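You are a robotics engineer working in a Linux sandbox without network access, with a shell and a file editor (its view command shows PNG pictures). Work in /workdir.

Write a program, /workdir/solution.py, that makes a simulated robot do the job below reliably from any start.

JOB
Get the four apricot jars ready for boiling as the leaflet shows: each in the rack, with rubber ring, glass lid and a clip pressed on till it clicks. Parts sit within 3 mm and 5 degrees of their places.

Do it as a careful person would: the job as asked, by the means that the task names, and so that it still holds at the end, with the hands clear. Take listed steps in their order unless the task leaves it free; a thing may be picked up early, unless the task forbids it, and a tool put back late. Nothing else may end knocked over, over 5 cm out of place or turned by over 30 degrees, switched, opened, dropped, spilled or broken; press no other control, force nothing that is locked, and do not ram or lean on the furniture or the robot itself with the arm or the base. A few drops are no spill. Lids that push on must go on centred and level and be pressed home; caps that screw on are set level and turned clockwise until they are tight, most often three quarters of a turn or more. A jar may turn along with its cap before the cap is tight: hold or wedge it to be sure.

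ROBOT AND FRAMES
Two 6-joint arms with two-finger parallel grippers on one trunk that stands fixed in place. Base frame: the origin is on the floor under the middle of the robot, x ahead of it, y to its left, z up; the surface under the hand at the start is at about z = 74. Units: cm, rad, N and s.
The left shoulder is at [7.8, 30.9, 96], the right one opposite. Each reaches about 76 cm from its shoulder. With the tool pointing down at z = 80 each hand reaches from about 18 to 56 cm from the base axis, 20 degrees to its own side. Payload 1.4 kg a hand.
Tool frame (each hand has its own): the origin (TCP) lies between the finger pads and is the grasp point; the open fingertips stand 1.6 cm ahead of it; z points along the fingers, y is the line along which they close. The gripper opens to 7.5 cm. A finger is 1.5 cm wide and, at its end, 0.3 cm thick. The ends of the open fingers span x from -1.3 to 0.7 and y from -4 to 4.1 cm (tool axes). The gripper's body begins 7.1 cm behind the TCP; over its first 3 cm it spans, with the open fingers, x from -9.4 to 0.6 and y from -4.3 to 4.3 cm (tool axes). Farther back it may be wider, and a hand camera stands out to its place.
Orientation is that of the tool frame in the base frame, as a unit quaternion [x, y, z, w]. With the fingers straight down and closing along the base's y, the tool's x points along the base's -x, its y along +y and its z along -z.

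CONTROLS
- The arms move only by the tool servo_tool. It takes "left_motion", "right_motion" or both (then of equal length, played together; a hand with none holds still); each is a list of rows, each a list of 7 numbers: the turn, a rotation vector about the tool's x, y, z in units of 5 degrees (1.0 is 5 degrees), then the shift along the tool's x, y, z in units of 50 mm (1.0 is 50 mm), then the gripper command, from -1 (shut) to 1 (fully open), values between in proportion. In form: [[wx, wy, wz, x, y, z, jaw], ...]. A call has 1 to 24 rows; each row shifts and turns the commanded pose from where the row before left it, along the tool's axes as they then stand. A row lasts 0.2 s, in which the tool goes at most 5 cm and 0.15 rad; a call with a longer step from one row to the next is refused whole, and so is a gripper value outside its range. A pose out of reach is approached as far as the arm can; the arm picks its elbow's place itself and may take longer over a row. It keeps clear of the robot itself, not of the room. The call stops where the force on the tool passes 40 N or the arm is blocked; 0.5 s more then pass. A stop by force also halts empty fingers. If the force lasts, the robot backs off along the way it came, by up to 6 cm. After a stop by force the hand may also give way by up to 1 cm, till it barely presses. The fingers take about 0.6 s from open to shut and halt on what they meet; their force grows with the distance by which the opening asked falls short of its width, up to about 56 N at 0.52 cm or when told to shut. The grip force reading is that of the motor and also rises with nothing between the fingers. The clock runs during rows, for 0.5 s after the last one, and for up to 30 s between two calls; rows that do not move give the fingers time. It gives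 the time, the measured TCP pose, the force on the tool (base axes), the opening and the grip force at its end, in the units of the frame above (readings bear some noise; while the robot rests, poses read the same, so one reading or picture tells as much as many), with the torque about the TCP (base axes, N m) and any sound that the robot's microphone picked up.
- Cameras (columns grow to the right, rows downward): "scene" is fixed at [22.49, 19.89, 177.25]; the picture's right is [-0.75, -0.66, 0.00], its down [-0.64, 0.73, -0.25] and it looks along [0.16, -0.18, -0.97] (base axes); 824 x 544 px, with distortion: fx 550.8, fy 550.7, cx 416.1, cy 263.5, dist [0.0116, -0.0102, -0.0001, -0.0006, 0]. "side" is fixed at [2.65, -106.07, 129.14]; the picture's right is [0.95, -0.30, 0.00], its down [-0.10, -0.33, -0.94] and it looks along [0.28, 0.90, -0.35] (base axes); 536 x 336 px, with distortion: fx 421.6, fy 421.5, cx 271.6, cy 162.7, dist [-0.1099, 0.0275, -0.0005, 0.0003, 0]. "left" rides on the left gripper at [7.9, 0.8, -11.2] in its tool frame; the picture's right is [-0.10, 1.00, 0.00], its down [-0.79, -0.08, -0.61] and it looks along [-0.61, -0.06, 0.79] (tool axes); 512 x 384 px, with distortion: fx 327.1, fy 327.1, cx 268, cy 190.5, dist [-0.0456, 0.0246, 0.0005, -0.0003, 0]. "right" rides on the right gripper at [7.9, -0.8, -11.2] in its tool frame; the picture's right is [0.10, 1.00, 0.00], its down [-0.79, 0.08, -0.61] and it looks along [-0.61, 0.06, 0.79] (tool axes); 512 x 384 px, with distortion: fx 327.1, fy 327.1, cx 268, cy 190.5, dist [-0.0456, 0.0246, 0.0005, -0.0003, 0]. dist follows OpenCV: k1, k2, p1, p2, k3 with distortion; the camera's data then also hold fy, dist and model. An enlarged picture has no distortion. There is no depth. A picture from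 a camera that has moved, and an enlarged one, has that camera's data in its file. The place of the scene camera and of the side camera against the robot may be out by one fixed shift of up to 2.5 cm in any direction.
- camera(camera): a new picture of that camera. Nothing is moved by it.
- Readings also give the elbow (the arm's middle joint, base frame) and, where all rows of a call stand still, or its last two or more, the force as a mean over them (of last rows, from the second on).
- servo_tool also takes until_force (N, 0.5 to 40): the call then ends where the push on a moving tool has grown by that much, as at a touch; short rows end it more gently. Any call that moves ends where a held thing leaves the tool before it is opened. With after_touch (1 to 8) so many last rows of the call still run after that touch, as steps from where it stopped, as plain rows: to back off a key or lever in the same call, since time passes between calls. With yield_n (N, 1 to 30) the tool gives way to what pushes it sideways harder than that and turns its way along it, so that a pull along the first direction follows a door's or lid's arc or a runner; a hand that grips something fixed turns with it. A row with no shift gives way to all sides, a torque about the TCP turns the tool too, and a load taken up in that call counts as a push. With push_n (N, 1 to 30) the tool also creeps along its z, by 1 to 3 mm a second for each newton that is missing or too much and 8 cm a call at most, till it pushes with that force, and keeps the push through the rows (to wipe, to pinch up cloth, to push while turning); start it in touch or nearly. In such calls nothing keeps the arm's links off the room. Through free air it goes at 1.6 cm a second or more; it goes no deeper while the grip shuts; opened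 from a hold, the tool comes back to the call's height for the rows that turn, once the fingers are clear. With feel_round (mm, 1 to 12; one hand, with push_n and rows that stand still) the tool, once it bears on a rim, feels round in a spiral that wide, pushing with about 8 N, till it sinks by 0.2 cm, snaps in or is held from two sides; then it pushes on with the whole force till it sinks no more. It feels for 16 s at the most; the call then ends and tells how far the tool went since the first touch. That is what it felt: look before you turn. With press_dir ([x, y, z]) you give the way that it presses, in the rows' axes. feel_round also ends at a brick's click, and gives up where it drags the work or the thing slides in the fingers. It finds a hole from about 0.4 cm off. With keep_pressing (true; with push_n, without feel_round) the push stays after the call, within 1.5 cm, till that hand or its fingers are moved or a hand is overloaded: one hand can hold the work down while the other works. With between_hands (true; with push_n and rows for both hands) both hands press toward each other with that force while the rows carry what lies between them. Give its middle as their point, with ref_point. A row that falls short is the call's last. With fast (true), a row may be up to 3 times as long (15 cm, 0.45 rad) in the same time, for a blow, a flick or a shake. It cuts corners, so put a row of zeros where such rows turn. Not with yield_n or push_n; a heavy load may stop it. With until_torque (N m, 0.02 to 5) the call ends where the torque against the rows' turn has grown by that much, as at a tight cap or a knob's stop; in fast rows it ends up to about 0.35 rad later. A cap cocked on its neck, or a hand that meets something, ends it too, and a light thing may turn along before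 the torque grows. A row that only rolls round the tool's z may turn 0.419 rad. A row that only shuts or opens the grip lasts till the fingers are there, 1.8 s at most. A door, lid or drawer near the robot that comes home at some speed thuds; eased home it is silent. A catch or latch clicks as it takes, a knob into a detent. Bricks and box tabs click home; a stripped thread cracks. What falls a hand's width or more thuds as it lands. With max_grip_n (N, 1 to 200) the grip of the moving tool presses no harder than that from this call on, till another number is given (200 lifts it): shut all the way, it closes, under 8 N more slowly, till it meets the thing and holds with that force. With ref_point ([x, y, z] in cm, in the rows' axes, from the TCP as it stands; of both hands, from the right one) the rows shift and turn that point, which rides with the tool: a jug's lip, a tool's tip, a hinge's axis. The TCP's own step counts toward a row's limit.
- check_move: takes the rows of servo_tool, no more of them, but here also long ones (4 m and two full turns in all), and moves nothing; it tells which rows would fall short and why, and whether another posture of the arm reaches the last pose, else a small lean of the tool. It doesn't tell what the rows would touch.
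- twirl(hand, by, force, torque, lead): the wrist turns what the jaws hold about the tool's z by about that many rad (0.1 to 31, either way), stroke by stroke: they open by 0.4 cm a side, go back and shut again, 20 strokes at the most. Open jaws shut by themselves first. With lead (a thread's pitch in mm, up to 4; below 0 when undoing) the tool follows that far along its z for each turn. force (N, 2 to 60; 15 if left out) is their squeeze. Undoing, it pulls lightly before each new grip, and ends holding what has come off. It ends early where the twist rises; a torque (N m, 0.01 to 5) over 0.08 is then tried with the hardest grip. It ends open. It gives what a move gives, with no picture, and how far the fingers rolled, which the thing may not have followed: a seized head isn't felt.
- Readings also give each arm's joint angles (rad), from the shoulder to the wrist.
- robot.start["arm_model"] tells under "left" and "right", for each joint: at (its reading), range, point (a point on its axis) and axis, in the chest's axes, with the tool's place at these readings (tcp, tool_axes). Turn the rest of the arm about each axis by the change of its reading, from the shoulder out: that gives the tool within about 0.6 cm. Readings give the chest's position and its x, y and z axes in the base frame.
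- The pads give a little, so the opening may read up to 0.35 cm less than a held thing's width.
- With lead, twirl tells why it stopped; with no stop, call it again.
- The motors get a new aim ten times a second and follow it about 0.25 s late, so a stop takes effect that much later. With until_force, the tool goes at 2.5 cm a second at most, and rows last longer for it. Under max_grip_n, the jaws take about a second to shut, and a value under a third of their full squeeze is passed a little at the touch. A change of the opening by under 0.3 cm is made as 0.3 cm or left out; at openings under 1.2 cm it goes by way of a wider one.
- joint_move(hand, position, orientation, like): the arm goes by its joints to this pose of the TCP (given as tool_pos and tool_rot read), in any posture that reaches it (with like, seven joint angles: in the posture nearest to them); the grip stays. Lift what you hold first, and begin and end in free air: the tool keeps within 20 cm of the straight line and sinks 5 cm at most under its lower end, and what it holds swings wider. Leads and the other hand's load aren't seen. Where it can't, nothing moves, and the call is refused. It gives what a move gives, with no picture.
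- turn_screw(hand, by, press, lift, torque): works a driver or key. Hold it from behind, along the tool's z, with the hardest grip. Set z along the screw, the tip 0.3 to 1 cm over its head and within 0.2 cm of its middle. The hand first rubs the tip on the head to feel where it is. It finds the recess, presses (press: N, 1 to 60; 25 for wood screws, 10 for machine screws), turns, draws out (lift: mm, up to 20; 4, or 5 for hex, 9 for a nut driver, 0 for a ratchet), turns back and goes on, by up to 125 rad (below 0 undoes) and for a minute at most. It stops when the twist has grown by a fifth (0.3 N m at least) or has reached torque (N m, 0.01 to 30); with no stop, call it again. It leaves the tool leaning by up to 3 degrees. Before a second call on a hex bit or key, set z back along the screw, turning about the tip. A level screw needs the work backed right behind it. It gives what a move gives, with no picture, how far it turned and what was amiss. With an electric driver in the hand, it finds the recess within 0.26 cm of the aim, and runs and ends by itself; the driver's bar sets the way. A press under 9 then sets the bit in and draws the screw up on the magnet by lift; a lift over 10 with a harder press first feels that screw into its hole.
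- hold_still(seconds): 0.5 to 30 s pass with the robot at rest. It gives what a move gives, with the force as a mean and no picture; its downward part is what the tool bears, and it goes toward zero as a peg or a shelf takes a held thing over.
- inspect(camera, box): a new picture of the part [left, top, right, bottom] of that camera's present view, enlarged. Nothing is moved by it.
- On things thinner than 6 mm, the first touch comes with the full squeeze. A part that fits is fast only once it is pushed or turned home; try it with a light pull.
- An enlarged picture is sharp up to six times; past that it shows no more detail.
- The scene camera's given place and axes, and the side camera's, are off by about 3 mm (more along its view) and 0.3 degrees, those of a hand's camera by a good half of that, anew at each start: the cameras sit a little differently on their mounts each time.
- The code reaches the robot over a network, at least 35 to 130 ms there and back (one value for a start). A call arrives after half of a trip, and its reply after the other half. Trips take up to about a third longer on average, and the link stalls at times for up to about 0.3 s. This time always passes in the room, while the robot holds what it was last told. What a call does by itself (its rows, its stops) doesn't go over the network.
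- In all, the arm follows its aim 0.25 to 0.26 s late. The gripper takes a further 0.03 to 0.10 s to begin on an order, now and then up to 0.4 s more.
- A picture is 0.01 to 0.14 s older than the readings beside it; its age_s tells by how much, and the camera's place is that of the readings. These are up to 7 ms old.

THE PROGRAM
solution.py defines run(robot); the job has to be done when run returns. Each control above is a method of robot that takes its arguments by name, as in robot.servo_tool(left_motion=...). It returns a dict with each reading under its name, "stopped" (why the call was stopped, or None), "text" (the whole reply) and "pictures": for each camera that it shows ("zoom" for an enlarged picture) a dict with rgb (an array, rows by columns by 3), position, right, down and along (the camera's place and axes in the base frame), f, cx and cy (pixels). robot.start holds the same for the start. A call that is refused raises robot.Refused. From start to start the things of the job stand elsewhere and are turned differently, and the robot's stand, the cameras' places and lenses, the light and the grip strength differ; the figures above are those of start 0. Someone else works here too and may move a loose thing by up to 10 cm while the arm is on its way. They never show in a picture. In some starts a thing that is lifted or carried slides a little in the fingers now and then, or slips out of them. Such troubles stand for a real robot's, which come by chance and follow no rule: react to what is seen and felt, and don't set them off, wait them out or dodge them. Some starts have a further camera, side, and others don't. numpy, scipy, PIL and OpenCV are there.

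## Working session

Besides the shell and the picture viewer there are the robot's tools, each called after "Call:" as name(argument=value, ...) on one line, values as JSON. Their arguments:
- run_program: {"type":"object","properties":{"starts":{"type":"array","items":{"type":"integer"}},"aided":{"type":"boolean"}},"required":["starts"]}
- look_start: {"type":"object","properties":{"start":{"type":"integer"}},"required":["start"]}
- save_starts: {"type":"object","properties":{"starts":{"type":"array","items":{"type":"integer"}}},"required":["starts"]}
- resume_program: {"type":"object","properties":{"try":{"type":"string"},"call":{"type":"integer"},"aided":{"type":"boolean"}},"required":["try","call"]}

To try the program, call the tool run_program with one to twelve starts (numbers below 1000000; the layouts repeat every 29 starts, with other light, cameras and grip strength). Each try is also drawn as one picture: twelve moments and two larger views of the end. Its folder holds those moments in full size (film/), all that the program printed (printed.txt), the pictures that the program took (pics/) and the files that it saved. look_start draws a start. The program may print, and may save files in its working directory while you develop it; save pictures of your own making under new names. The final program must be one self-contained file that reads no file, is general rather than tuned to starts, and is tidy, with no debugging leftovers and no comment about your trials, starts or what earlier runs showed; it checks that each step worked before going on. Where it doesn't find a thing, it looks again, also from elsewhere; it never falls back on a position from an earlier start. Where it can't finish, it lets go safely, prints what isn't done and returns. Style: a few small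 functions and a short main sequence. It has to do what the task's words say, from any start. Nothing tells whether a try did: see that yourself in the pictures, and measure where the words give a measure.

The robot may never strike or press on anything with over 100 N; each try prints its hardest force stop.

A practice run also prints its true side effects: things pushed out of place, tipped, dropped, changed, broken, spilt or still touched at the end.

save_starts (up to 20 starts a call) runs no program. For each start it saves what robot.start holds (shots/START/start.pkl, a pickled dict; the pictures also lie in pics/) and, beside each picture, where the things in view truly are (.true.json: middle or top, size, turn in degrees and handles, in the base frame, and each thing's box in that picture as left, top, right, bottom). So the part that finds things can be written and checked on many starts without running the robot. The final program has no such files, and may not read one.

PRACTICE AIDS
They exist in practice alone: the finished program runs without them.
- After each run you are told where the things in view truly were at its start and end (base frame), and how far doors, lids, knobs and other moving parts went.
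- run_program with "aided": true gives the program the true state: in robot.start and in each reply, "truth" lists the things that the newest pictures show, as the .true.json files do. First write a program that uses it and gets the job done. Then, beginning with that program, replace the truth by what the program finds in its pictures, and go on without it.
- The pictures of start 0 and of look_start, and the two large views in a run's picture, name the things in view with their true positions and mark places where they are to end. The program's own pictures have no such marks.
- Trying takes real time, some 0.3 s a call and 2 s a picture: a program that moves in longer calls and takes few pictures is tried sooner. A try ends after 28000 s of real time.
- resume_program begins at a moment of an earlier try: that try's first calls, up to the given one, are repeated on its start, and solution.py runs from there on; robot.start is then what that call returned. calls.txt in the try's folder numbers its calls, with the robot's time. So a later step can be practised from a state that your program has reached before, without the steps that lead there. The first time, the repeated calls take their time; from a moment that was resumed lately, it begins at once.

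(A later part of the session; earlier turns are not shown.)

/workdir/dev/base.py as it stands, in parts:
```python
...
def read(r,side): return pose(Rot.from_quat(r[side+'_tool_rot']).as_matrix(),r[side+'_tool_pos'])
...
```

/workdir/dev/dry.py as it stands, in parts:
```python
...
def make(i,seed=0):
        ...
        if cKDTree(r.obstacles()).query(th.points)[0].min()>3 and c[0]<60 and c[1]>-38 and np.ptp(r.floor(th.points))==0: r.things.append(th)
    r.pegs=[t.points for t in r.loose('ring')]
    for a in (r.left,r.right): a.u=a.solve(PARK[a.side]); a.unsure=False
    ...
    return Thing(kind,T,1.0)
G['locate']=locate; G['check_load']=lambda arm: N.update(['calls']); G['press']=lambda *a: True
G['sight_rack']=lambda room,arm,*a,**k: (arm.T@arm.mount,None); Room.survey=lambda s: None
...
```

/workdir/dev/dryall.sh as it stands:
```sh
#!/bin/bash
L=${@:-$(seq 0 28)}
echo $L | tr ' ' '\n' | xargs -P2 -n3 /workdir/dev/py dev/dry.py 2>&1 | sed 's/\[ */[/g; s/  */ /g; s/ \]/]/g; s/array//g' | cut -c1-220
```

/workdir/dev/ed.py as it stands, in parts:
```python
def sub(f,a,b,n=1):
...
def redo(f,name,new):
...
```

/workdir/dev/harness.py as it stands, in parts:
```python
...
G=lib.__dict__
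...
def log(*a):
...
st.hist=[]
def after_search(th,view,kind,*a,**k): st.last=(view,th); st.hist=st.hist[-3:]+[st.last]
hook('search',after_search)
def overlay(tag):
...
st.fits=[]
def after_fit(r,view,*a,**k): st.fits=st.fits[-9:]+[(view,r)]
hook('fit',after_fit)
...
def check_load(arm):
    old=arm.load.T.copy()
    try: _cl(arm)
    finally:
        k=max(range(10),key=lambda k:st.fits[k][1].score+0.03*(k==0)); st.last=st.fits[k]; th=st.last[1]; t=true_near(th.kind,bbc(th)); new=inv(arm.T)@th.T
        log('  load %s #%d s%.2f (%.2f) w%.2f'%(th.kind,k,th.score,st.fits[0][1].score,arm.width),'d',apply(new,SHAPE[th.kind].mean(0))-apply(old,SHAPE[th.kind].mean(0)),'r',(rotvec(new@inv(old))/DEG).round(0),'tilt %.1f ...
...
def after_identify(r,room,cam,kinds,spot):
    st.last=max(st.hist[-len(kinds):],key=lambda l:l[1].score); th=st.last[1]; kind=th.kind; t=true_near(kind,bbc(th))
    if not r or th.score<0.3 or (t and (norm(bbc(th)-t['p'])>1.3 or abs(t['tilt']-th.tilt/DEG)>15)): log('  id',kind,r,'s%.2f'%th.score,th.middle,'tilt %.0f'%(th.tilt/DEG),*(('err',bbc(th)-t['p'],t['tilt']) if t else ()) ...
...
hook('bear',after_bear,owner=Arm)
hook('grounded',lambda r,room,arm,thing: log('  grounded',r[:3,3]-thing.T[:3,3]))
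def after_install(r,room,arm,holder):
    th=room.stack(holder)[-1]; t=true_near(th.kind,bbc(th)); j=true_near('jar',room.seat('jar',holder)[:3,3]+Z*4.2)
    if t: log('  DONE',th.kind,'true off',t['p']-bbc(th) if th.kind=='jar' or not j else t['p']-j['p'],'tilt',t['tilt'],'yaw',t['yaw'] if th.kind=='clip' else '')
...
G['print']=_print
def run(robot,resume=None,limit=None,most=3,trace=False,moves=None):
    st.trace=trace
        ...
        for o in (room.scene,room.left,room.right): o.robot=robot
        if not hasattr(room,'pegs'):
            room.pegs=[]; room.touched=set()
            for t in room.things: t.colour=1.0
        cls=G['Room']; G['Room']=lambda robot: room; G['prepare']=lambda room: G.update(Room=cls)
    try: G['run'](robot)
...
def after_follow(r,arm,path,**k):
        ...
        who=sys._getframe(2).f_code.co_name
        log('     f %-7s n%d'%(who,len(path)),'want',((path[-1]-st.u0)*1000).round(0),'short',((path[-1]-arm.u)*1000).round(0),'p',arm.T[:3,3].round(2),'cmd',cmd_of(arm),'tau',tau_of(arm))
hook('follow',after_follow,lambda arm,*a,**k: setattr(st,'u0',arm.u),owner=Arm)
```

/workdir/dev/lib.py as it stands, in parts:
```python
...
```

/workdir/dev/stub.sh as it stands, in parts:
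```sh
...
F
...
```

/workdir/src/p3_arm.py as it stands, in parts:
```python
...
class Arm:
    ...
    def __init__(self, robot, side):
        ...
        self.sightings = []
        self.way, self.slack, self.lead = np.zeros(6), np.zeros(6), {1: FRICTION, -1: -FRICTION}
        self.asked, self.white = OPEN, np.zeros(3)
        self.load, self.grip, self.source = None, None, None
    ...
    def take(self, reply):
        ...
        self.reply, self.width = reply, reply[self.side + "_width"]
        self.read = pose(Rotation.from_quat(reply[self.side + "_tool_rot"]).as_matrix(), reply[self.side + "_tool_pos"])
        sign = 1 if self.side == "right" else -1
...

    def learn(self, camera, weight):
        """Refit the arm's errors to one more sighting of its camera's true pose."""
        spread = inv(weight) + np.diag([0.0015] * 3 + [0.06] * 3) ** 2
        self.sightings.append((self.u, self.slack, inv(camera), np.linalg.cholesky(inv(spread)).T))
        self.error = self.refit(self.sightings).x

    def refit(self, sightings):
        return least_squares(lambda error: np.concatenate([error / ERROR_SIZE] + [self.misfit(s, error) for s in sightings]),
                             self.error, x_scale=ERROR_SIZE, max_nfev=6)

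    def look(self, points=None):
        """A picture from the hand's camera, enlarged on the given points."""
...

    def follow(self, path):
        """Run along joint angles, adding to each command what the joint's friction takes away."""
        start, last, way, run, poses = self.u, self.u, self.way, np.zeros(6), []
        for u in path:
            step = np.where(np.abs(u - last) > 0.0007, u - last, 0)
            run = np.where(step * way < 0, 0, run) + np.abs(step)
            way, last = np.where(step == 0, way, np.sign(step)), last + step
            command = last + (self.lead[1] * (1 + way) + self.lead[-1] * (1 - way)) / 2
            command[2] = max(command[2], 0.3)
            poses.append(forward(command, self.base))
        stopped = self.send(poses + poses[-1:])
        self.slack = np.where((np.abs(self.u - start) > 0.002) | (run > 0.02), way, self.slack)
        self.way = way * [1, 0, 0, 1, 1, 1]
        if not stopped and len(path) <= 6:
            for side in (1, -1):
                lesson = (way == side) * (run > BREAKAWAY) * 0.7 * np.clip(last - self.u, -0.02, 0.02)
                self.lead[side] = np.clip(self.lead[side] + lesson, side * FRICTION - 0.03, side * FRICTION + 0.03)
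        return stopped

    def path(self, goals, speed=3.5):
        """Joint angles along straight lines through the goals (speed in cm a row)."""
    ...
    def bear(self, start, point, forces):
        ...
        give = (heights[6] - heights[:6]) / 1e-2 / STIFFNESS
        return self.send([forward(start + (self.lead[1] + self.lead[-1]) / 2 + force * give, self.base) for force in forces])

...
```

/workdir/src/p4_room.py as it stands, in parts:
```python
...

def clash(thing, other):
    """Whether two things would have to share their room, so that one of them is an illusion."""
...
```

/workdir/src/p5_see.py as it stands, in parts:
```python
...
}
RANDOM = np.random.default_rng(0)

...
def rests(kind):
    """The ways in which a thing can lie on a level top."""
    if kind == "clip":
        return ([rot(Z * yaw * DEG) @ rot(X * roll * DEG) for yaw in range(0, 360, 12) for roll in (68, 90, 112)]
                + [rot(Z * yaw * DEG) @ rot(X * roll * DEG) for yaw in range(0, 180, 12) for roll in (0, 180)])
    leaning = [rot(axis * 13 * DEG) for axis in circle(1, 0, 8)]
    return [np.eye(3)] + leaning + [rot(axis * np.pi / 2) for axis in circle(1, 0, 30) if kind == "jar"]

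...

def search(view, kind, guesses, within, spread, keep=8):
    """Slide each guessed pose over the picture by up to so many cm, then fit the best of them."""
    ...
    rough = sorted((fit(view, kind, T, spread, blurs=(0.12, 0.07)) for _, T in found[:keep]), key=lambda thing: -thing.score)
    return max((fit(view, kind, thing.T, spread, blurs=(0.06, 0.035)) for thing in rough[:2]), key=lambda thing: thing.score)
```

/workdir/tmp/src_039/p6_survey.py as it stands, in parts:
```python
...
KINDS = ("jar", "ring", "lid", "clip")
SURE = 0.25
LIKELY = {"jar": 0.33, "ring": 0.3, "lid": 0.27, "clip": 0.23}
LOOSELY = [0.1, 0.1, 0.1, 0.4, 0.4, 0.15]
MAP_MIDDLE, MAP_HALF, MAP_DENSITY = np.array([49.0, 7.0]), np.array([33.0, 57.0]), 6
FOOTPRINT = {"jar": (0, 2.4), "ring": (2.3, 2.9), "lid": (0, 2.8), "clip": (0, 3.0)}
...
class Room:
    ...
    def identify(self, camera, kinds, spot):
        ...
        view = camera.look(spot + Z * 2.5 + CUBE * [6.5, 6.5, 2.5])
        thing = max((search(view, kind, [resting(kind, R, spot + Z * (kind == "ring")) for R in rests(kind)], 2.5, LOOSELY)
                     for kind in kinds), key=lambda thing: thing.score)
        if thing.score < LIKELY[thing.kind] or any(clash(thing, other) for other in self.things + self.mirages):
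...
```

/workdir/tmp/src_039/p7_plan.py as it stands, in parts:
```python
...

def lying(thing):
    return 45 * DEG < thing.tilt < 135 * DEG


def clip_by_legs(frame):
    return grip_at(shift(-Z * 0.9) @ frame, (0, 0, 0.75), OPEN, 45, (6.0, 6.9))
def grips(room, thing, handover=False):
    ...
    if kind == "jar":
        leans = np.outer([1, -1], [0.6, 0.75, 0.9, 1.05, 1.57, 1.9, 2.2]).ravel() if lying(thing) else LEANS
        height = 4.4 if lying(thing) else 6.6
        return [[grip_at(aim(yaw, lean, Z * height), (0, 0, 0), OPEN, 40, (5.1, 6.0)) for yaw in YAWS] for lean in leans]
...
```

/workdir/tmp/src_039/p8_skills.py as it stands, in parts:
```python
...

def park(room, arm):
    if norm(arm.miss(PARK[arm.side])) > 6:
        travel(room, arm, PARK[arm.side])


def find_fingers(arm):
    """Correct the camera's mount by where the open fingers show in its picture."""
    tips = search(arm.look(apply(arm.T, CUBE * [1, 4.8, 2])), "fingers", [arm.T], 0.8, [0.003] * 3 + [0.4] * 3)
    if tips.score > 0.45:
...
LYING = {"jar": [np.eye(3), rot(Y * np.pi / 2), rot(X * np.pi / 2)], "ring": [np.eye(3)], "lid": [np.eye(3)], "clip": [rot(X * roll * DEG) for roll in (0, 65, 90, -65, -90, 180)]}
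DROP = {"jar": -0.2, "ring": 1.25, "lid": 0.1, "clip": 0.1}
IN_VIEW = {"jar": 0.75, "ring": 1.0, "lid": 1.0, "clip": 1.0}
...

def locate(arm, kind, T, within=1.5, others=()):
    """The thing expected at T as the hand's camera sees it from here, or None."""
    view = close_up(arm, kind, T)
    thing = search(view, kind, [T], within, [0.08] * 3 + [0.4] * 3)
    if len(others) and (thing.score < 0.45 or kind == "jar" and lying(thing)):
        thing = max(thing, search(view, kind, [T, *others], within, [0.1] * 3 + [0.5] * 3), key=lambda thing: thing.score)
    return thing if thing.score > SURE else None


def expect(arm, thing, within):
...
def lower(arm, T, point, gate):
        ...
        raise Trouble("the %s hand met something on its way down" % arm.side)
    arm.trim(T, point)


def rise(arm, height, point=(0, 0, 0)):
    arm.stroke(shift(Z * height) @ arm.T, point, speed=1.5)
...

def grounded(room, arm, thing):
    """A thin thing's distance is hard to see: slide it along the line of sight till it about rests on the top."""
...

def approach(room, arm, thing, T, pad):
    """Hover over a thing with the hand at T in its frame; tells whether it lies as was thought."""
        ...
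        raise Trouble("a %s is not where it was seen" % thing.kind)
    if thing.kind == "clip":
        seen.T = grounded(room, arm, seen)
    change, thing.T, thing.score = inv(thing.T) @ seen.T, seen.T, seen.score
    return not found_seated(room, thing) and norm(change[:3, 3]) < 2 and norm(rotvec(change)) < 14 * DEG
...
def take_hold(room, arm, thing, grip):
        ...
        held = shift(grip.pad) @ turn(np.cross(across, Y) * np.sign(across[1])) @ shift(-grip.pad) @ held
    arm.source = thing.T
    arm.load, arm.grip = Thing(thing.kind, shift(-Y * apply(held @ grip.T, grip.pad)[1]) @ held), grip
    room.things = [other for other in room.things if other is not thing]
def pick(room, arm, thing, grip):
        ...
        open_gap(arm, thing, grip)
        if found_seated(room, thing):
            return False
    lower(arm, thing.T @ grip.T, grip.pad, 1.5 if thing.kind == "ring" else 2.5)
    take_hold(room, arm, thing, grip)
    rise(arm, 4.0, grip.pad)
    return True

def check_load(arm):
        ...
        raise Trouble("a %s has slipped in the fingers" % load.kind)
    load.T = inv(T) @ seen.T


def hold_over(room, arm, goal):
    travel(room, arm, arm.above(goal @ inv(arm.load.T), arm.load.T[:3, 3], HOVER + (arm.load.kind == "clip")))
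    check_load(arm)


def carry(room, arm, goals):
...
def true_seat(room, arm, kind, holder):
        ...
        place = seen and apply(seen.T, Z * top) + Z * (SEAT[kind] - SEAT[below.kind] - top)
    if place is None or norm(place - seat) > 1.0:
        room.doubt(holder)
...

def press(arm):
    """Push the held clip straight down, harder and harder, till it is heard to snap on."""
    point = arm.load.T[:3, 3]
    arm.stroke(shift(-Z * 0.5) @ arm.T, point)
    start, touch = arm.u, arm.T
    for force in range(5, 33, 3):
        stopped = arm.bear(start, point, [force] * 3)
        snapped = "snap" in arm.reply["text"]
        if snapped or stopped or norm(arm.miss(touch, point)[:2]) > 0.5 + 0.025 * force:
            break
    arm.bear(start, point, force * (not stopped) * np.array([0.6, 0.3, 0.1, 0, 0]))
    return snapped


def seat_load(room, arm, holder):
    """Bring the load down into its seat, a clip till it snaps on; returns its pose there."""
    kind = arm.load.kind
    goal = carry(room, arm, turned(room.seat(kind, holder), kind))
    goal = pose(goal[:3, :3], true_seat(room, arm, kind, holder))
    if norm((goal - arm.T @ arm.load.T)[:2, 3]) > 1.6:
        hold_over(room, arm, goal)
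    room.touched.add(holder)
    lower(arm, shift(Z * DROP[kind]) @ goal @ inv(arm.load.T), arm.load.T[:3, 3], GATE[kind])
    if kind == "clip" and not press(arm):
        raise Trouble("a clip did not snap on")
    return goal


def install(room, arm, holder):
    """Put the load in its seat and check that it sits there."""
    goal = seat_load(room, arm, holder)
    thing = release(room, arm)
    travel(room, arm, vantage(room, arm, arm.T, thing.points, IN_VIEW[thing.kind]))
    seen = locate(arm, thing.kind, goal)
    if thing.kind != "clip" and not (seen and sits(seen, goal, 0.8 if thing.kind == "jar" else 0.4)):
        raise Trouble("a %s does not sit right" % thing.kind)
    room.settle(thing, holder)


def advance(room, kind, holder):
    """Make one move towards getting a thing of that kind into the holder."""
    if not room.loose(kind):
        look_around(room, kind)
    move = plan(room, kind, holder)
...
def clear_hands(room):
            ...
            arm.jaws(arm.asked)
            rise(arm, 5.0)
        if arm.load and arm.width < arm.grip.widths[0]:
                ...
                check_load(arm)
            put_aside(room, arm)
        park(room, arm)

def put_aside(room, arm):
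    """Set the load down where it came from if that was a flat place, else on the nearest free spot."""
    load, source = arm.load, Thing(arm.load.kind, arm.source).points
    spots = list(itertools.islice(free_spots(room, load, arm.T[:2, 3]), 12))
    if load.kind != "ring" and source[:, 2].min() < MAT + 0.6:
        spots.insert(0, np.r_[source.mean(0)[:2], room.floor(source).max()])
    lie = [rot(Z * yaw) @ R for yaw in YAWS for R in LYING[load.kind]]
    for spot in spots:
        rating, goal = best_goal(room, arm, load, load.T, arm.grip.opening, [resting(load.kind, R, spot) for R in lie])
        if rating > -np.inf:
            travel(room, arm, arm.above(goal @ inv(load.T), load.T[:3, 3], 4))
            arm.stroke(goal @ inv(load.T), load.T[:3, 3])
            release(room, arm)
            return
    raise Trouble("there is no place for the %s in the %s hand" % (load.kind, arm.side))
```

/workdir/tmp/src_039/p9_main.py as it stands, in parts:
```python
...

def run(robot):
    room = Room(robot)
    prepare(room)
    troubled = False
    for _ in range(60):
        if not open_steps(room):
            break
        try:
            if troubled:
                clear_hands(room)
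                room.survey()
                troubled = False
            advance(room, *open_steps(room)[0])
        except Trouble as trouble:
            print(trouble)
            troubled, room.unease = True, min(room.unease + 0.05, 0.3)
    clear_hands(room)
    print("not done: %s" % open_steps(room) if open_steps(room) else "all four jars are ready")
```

```bash
cd /workdir; cat > tmp/e.py <<'E'
from ed import *
# --- arm
sub('p3','''        self.way, self.slack, self.lead = np.zeros(6), np.zeros(6), {1: FRICTION, -1: -FRICTION}
        self.asked, self.white = OPEN, np.zeros(3)''','''        self.way, self.slack = np.zeros(6, int), np.zeros(6)
        self.lead = np.outer([0, 1, -1], FRICTION)  # indexed by a joint's way: at rest, forward, backward
        self.asked, self.white, self.snapped = OPEN, np.zeros(3), False''')
sub('p3','''        self.read = pose(Rotation''','''        self.snapped |= "snap" in reply["text"]
        self.read = pose(Rotation''')
redo('p3','    follow','''
    def follow(self, path):
        """Run along joint angles, adding to each command what the joint's friction takes away."""
        start, last, way, run, poses = self.u, self.u, self.way * [1, 0, 0, 1, 1, 1], np.zeros(6), []
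        for u in path:
            step = np.where(np.abs(u - last) > 0.0007, u - last, 0)
            run = np.where(step * way < 0, 0, run) + np.abs(step)
            way, last = np.where(step == 0, way, np.sign(step)).astype(int), last + step
            command = last + self.lead[way, range(6)]
            command[2] = max(command[2], 0.3)
            poses.append(forward(command, self.base))
        stopped = self.send(poses + poses[-1:])
        self.slack = np.where((way != 0) & ((np.abs(self.u - start) > 0.002) | (run > 0.02)), way, self.slack)
        if not stopped and len(path) <= 6:
            telling = np.where(way == 0, self.way == 0, run > BREAKAWAY)
            lead = self.lead[way, range(6)] + 0.7 * telling * np.clip(last - self.u, -0.02, 0.02)
            self.lead[way, range(6)] = way * FRICTION + np.clip(lead - way * FRICTION, -0.025, 0.025)
        self.way = way
        return stopped
''')
sub('p3','''start + (self.lead[1] + self.lead[-1]) / 2 + force * give''','''start + self.lead[0] + force * give''')
sub('p3','''    def refit(self, sightings):
        return least_squares(lambda error: np.concatenate([error / ERROR_SIZE] + [self.misfit(s, error) for s in sightings]),
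                             self.error, x_scale=ERROR_SIZE, max_nfev=6)

''','')
redo('p3','    learn','''
    def learn(self, camera, weight):
        """Refit the arm's errors to one more sighting of its camera's true pose, unless that is far off the others."""
        if len(self.sightings) >= 3 and norm((camera - self.T @ self.mount)[:2, 3]) > 1.2:
            return
        spread = inv(weight) + np.diag([0.0015] * 3 + [0.06] * 3) ** 2
        self.sightings.append((self.u, self.slack, inv(camera), np.linalg.cholesky(inv(spread)).T))
        self.error = least_squares(lambda error: np.concatenate([error / ERROR_SIZE] + [self.misfit(s, error) for s in self.sightings]),
                                   self.error, x_scale=ERROR_SIZE, max_nfev=6).x
''')
# --- seeing
sub('p7','''def lying(thing):
    return 45 * DEG < thing.tilt < 135 * DEG


''','')
sub('p4','''def clash(''','''def lying(thing):
    return 45 * DEG < thing.tilt < 135 * DEG


def clash(''')
open('/workdir/src/p5_see.py','a').write('''

def both_ways(view, jar):
    """A jar on its side looks much the same either way round: the fits for the given way and for the other."""
    hinge = shift(apply(jar.T, Z * 3.35))
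    across = unit(np.cross(hinge[:3, 3] - view.T[:3, 3], jar.T[:3, 2]))
    return [search(view, "jar", [hinge @ turn(across * (way + tip)) @ inv(hinge) @ jar.T for tip in (0, 0.17, -0.17)],
                   1.0, FREELY) for way in (0, np.pi)]


def recognise(view, kind, guesses, within, spread):
    thing = search(view, kind, guesses, within, spread)
    return likeliest_of(both_ways(view, thing)) if kind == "jar" and lying(thing) else thing
''')
sub('p5','''def search(view''','''def likeliest_of(things):
    return max(things, key=lambda thing: thing.score)


def search(view''')
sub('p5','''    return max((fit(view, kind, thing.T, spread, blurs=(0.06, 0.035)) for thing in rough[:2]), key=lambda thing: thing.score)''','''    return likeliest_of(fit(view, kind, thing.T, spread, blurs=(0.06, 0.035)) for thing in rough[:2])''')
sub('p5','''RANDOM = ''','''# How far a fit may turn (rad) and shift (cm) its guess.
CLOSELY, FREELY, ON_THE_TOP = [0.08] * 3 + [0.4] * 3, [0.1] * 3 + [0.5] * 3, [0.1] * 3 + [0.4, 0.4, 0.15]
RANDOM = ''')
sub('p6','''LOOSELY = [0.1, 0.1, 0.1, 0.4, 0.4, 0.15]
''','')
sub('p6','''        thing = max((search(view, kind, [resting(kind, R, spot + Z * (kind == "ring")) for R in rests(kind)], 2.5, LOOSELY)
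                     for kind in kinds), key=lambda thing: thing.score)''','''        thing = likeliest_of(recognise(view, kind, [resting(kind, R, spot + Z * (kind == "ring")) for R in rests(kind)],
                                       2.5, ON_THE_TOP) for kind in kinds)''')
sub('p6','SURE = 0.25','SURE = 0.22')
sub('p7','''if lying(thing) else LEANS
''','''if lying(thing) else np.arange(0.05, 1.4, 0.1)
''')
# --- skills
sub('p8','"ring": 1.25','"ring": 1.05')
redo('p8','locate','''
def locate(arm, kind, T, within=1.5, others=()):
    """The thing expected at T, or else in one of the other poses, as the hand's camera sees it from here, or None."""
    view = close_up(arm, kind, T)
    thing = recognise(view, kind, [T], within, CLOSELY)
    if len(others) and thing.score < 0.45:
        thing = likeliest_of([thing, recognise(view, kind, [T, *others], within, FREELY)])
    return thing if thing.score > SURE else None
''')
sub('p8','''    arm.trim(T, point)


def rise''','''    arm.trim(T, point, tries=2)


def rise''')
import re
s=open('/workdir/src/p8_skills.py').read(); a=s.index('def grounded'); b=s.index('def approach'); open('/workdir/src/p8_skills.py','w').write(s[:a]+s[b:])
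sub('p8','''    if thing.kind == "clip":
        seen.T = grounded(room, arm, seen)
''','')
sub('p8','''        if found_seated(room, thing):
            return False
''','''        if found_seated(room, thing):
            return False
    elif thing.kind != "jar":
        sink(arm, thing.T @ grip.T, grip.pad, 3.0)
        thing.T = (locate(arm, thing.kind, thing.T, 1.0) or thing).T
''')
sub('p8','''    arm.source = thing.T
''','''    arm.source = thing
''')
sub('p8','''    load.T = inv(T) @ seen.T
''','''    if load.kind == "jar" and lying(arm.source):
        seen = likeliest_of(both_ways(view, seen))
    load.T = inv(T) @ seen.T
''')
sub('p8','''    hold_over(room, arm, goal)
    return goal
''','''    hold_over(room, arm, goal)
    if (arm.T @ arm.load.T)[:3, 2] @ goal[:3, 2] < 0:
        raise Trouble("the %s is held the wrong way round" % arm.load.kind)
    return goal
''')
sub('p8','norm(place - seat) > 1.0','norm(place - seat) > 1.3')
redo('p8','press','''
def press(arm):
    """Push the held clip straight down, harder and harder, till it is heard to snap on; then let up."""
    point = arm.load.T[:3, 3]
    arm.stroke(shift(-Z * 0.5) @ arm.T, point)
    start, touch = arm.u, arm.T
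    for force in range(5, 30, 3):
        stopped = arm.bear(start, point, [force] * 3)
        if arm.snapped or stopped or norm(arm.miss(touch, point)[:2]) > 0.5 + 0.025 * force:
            break
    arm.bear(start, point, force * (not stopped) * np.array([0.6, 0.3, 0.1, 0, 0]))


def put_in(arm, goal):
    kind = arm.load.kind
    lower(arm, shift(Z * DROP[kind]) @ goal @ inv(arm.load.T), arm.load.T[:3, 3], GATE[kind])


def snap_on(room, arm, holder, goal):
    """Line the clip up from close above and press it on. It only takes in the lid's very middle."""
    arm.snapped = False
    for nudge in (0, 0, 0.2, -0.2):
        sink(arm, goal @ inv(arm.load.T), arm.load.T[:3, 3], GATE["clip"] + 0.5)
        check_load(arm)
        goal = pose(goal[:3, :3], true_seat(room, arm, "clip", holder))
        put_in(arm, goal @ shift(Y * nudge))
        press(arm)
        if arm.snapped:
            return
        rise(arm, GATE["clip"] + 1.5, arm.load.T[:3, 3])
    raise Trouble("a clip did not snap on")
''')
sub('p8','''    lower(arm, shift(Z * DROP[kind]) @ goal @ inv(arm.load.T), arm.load.T[:3, 3], GATE[kind])
    if kind == "clip" and not press(arm):
        raise Trouble("a clip did not snap on")
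    return goal''','''    if kind == "clip":
        snap_on(room, arm, holder, goal)
    else:
        put_in(arm, goal)
    return goal''')
redo('p8','install','''
def install(room, arm, holder):
    """Put the load in its seat and check that it sits there. If it lies askew it counts as loose."""
    goal = seat_load(room, arm, holder)
    thing = release(room, arm)
    if thing.kind != "clip":
        travel(room, arm, vantage(room, arm, arm.T, thing.points, IN_VIEW[thing.kind]))
        leaning = [resting(thing.kind, R, Thing(thing.kind, goal).foot) for R in rests(thing.kind)[:9]]
        seen = locate(arm, thing.kind, goal, 1.5, leaning)
        if seen is None:
            raise Trouble("a %s is not where it was put" % thing.kind)
        thing.T = seen.T
    if thing.kind == "clip" or sits(thing, goal, 0.8 if thing.kind == "jar" else 0.4):
        room.settle(thing, holder)
''')
sub('p8','rise(arm, 5.0)','rise(arm, 6.5)')
redo('p8','put_aside','''
def put_aside(room, arm):
    """Set the load down on a free spot, as near as may be to where it came from."""
    load = arm.load
    lie = [rot(Z * yaw) @ R for yaw in YAWS for R in LYING[load.kind]]
    for spot in itertools.islice(free_spots(room, load, arm.source.middle[:2]), 20):
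        rating, goal = best_goal(room, arm, load, load.T, arm.grip.opening, [resting(load.kind, R, spot) for R in lie])
        if rating > -np.inf:
            travel(room, arm, arm.above(goal @ inv(load.T), load.T[:3, 3], 4))
            arm.stroke(goal @ inv(load.T), load.T[:3, 3], speed=0.7)
            release(room, arm)
            return
    raise Trouble("there is no place for the %s in the %s hand" % (load.kind, arm.side))
''')
redo('p9','prepare','''
def get_ready(room):
    """With the hands empty and parked, find the things; get to know the arms if that is not done yet."""
    clear_hands(room)
    room.survey()
    for arm in (room.left, room.right):
        if len(arm.sightings) < 4:
            calibrate(room, arm, 7)
''')
redo('p9','run','''
def run(robot):
    room, ready, setbacks = Room(robot), False, 0
    for arm in (room.left, room.right):
        arm.resync()
        arm.go(PARK[arm.side])
    while room.seated < len(HOLDERS) * len(KINDS) and setbacks < PATIENCE:
        seated = room.seated
        try:
            if not ready:
                get_ready(room)
            ready = True
            advance(room, *open_steps(room)[0])
        except (Trouble, robot.Refused) as trouble:
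            print(trouble)
            ready = False
        setbacks = 0 if room.seated > room.most else setbacks + 1
        room.most, room.unease = max(room.most, room.seated), 0.05 * min(setbacks, 8)
    with contextlib.suppress(Trouble, robot.Refused):
        clear_hands(room)
    print("not done: %s" % open_steps(room) if open_steps(room) else "all four jars are ready")
''')
E
dev/py tmp/e.py; cat src/p9_main.py; grep -n "text" -r /workdir/dev/dry.py; dev/py -c "
from lib import *
s=load('shots/0/start.pkl'); print(s.keys()); print(s['text'][:300])"
```

```text
# ---------------------------------------------------------------- the job

def open_steps(room):
    """What is left to do, in the leaflet's order; the far holders come first."""
    holders = np.argsort(-norm(apply(room.rack, HOLDERS) - room.left.base, axis=1))
    return [(kind, holder) for level, kind in enumerate(KINDS) for holder in holders if len(room.stack(holder)) <= level]


def get_ready(room):
    """With the hands empty and parked, find the things; get to know the arms if that is not done yet."""
    clear_hands(room)
    room.survey()
    for arm in (room.left, room.right):
        if len(arm.sightings) < 4:
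            calibrate(room, arm, 7)


def run(robot):
    room, ready, setbacks = Room(robot), False, 0
    for arm in (room.left, room.right):
        arm.resync()
        arm.go(PARK[arm.side])
    while room.seated < len(HOLDERS) * len(KINDS) and setbacks < PATIENCE:
        seated = room.seated
        try:
            if not ready:
                get_ready(room)
            ready = True
            advance(room, *open_steps(room)[0])
        except (Trouble, robot.Refused) as trouble:
            print(trouble)
            ready = False
        setbacks = 0 if room.seated > room.most else setbacks + 1
        room.most, room.unease = max(room.most, room.seated), 0.05 * min(setbacks, 8)
    with contextlib.suppress(Trouble, robot.Refused):
        clear_hands(room)
    print("not done: %s" % open_steps(room) if open_steps(room) else "all four jars are ready")
dict_keys(['stopped', 'text', 't', 'left_tool_pos', 'left_tool_rot', 'left_contact_force', 'left_ft_torque', 'left_width', 'left_grasp_force', 'left_joint angles', 'left_elbow', 'right_tool_pos', 'right_tool_rot', 'right_contact_force', 'right_ft_torque', 'right_width', 'right_grasp_force', 'right_joint angles', 'right_elbow', 'chest position', 'chest axes', 'pictures', 'arm_model'])
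t: 0.0
left_tool_pos: [28.24, 43.06, 95.64]
left_tool_rot: [-0.006, 1.0, 0.002, -0.008]
left_contact_force: [0.2, 1.1, -0.4]
left_ft_torque: [0.03, -0.01, 0.01]
left_width: 7.5
left_grasp_force: 0.0
left_joint angles: [-0.45, 0.11, 0.0, 1.805, 1.237, 1.581, -0.438]
left_elbow: [10.38, 32.1, 122.19]
```

```bash
cd /workdir; cat > src/p9_main.py <<'E'


# ---------------------------------------------------------------- the job

PATIENCE = 24


def open_steps(room):
    """What is left to do, in the leaflet's order; the far holders come first."""
    far = np.zeros(len(HOLDERS)) if room.rack is None else norm(apply(room.rack, HOLDERS) - room.left.base, axis=1)
    return [(kind, holder) for level, kind in enumerate(KINDS) for holder in np.argsort(-far).tolist()
            if len(room.stack(holder)) <= level]


def get_ready(room):
    """With the hands empty and parked, find the things; get to know the arms if that is not done yet."""
    clear_hands(room)
    room.survey()
    for arm in (room.left, room.right):
        if len(arm.sightings) < 4:
            calibrate(room, arm, 7)


def run(robot):
    room, ready, tries = Room(robot), False, collections.Counter()
    while open_steps(room) and tries[open_steps(room)[0]] < PATIENCE:
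        step = open_steps(room)[0]
        room.unease = 0.04 * min(tries[step], 10)
        tries[step] += 1
        try:
            if ready:
                advance(room, *step)
            else:
                get_ready(room)
            ready = True
        except (Trouble, robot.Refused) as trouble:
            print(trouble)
            ready = False
    with contextlib.suppress(Trouble, robot.Refused):
        clear_hands(room)
    print("not done:", open_steps(room)) if open_steps(room) else print("all four jars are ready")
E
cat > tmp/e.py <<'E'
from ed import *
redo('p8','park','''
def park(room, arm):
    if room.rack is None:
        arm.resync()
        arm.go(PARK[arm.side])
    elif norm(arm.miss(PARK[arm.side])) > 6:
        travel(room, arm, PARK[arm.side])
''')
H='/workdir/dev/harness.py'
sub(H,"""hook('grounded',lambda r,room,arm,thing: log('  grounded',r[:3,3]-thing.T[:3,3]))\n""","""_take=G['take_hold']
def take_hold(room,arm,thing,grip):
    j=Arm.jaws
    def jaws(s,w,*a,**k):
        if w: 
            log('  MISSED width',s.width,'F',s.reply[s.side+'_contact_force']); st.n-=1; v=arm.look(); os.makedirs('ov',exist_ok=True); save('ov/%04d_missed.jpg'%st.n,v.rgb); st.n+=1
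        j(s,w,*a,**k)
    Arm.jaws=jaws
    try: _take(room,arm,thing,grip)
    finally: Arm.jaws=j
G['take_hold']=take_hold
""")
sub(H,"""        if not hasattr(room,'pegs'):
            room.pegs=[]; room.touched=set()
            for t in room.things: t.colour=1.0
        cls=G['Room']; G['Room']=lambda robot: room; G['prepare']=lambda room: G.update(Room=cls)""","""        for a in (room.left,room.right):
            if isinstance(a.lead,dict): a.lead=np.array([0*FRICTION,a.lead[1],a.lead[-1]]); a.way=a.way.astype(int); a.snapped=False
        cls=G['Room']; gr=G['get_ready']; G['Room']=lambda robot: room; G['get_ready']=lambda room: G.update(Room=cls,get_ready=gr)""")
sub(H,"""'cmd',cmd_of(arm),'tau',tau_of(arm))""","""'cmd',cmd_of(arm),'F',arm.reply[arm.side+'_contact_force'])""")
sub(H,"most=3,trace=False","most=3,trace=True")
sub(H,"""    th=room.stack(holder)[-1]; t=""","""    if room.things[-1].holder is None: return log('  ASKEW',room.things[-1].kind)
    th=room.stack(holder)[-1]; t=""")
sub(H,"""        k=max(range(10),key=lambda k:st.fits[k][1].score+0.03*(k==0)); st.last=st.fits[k]; th""","""        k=max(range(10),key=lambda k:st.fits[k][1].score+0.03*(k==0)); st.last=(st.fits[k][0],Thing(arm.load.kind,arm.T@arm.load.T,st.fits[k][1].score)); th""")
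sub(H,"""st.fits=st.fits[-9:]+[(view,r)]""","""st.fits=st.fits+[(view,r)] if len(st.fits)<10 else st.fits""")
sub(H,"""    old=arm.load.T.copy()
""","""    old=arm.load.T.copy(); st.fits=[]
""")
sub(H,"hook('search',after_search)","hook('search',after_search); hook('recognise',after_search)")
sub(H,"st.last=max(st.hist[-len(kinds):],","st.last=max([h for h in st.hist if h[0] is st.hist[-1][0]],")
sub(H,"st.hist[-3:]+","st.hist[-12:]+")
sub('/workdir/dev/dry.py',"G['press']=lambda *a: True","G['press']=lambda arm: setattr(arm,'snapped',True)")
sub('/workdir/dev/dry.py',"    r.pegs=[","""    if os.environ.get('FAR'):
        k,x=os.environ['FAR'].split(); th=max(r.loose(k),key=lambda t:t.middle[0]); th.T=shift(X*(float(x)-th.middle[0]))@th.T
        th.T=resting(k,np.eye(3),np.r_[th.middle[:2],r.floor(th.middle)])
    r.pegs=[""")
E
dev/py tmp/e.py; dev/stub.sh 'run(robot,most=8)'; time dev/dryall.sh; FAR="jar 75" dev/dryall.sh 11 8 9 20 4 6
```

```text
stub ok
-- 3 {'moves': 17, 'calls': 420, 'rows': 1805} 13s 
 ! lid 0 no lid can be taken plan/plan [([75., -22., 75.])]
-- 0 {'moves': 19, 'calls': 441, 'rows': 1913} 17s 
 poor view true_seat ring 0.70
-- 4 {'moves': 16, 'calls': 394, 'rows': 1746} 19s
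-- 1 {'moves': 17, 'calls': 381, 'rows': 1591} 19s 
 ! clip 0 the clip cannot be set down as it is held set_down/carry 
-- 5 {'moves': 16, 'calls': 389, 'rows': 1625} 18s
-- 2 {'moves': 17, 'calls': 391, 'rows': 1605} 20s
-- 6 {'moves': 19, 'calls': 448, 'rows': 1965} 19s
-- 9 {'moves': 17, 'calls': 420, 'rows': 1780} 15s 
 poor view true_seat ring 0.70
-- 10 {'moves': 18, 'calls': 441, 'rows': 1849} 16s 
 poor view true_seat ring 0.64
-- 7 {'moves': 16, 'calls': 393, 'rows': 1586} 18s
-- 11 {'moves': 16, 'calls': 397, 'rows': 1694} 17s
-- 8 {'moves': 16, 'calls': 396, 'rows': 1689} 17s
-- 12 {'moves': 18, 'calls': 440, 'rows': 1874} 17s
-- 15 {'moves': 21, 'calls': 493, 'rows': 2195} 19s 
 poor view true_seat ring 0.57
-- 13 {'moves': 18, 'calls': 434, 'rows': 1799} 18s
-- 16 {'moves': 18, 'calls': 432, 'rows': 1946} 23s 
 poor view true_seat ring 0.70
-- 14 {'moves': 17, 'calls': 408, 'rows': 1841} 22s
-- 17 {'moves': 17, 'calls': 421, 'rows': 1736} 17s 
 poor view true_seat ring 0.66
-- 21 {'moves': 17, 'calls': 409, 'rows': 1755} 16s 
 poor view true_seat ring 0.62
-- 18 {'moves': 17, 'calls': 414, 'rows': 1908} 20s 
 poor view true_seat ring 0.59
-- 19 {'moves': 18, 'calls': 434, 'rows': 1825} 14s 
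 poor view true_seat ring 0.39
-- 22 {'moves': 18, 'calls': 425, 'rows': 1902} 19s
-- 20 {'moves': 16, 'calls': 391, 'rows': 1644} 19s 
 poor view true_seat ring 0.70
-- 23 {'moves': 17, 'calls': 376, 'rows': 1540} 22s 
 ! clip 2 the clip cannot be set down as it is held set_down/carry 
-- 24 {'moves': 18, 'calls': 429, 'rows': 1890} 23s 
 poor view true_seat ring 0.68
-- 27 {'moves': 16, 'calls': 392, 'rows': 1698} 21s
-- 25 {'moves': 17, 'calls': 418, 'rows': 1760} 18s
-- 28 {'moves': 17, 'calls': 413, 'rows': 1811} 21s 
 poor view true_seat ring 0.66
-- 26 {'moves': 17, 'calls': 404, 'rows': 1713} 20s
-- 11 {'moves': 16, 'calls': 398, 'rows': 1711} 15s
-- 20 {'moves': 16, 'calls': 392, 'rows': 1660} 18s 
 poor view true_seat ring 0.70
-- 8 {'moves': 16, 'calls': 400, 'rows': 1703} 16s
-- 4 {'moves': 16, 'calls': 398, 'rows': 1781} 18s
-- 9 {'moves': 17, 'calls': 421, 'rows': 1783} 14s 
 poor view true_seat ring 0.70
-- 6 {'moves': 19, 'calls': 452, 'rows': 1973} 18s
real	4m36.329s
user	8m55.729s
sys	0m1.150s
```

```bash
cd /workdir && ls && wc -l src/p*.py && cat solution.py && ls runs | tail -12
```

```text
dev
log.txt
ov
pics
runs
shots
solution.py
src
start0
tmp
  131 src/p1_geom.py
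  109 src/p2_rack.py
  245 src/p3_arm.py
   94 src/p4_room.py
  190 src/p5_see.py
  219 src/p6_survey.py
  254 src/p7_plan.py
  398 src/p8_skills.py
   41 src/p9_main.py
 1681 total
import os; os.environ['OMP_NUM_THREADS']='1'; os.environ['OPENBLAS_NUM_THREADS']='1'
import sys; sys.path.insert(0,'/workdir/dev')
import harness
def run(robot): harness.run(robot,most=8)
038_start7
039_start1
039_start11
039_start13
039_start2
039_start4
039_start6
039_start8
039_start9
040_start9
041_start9
042_start9
```

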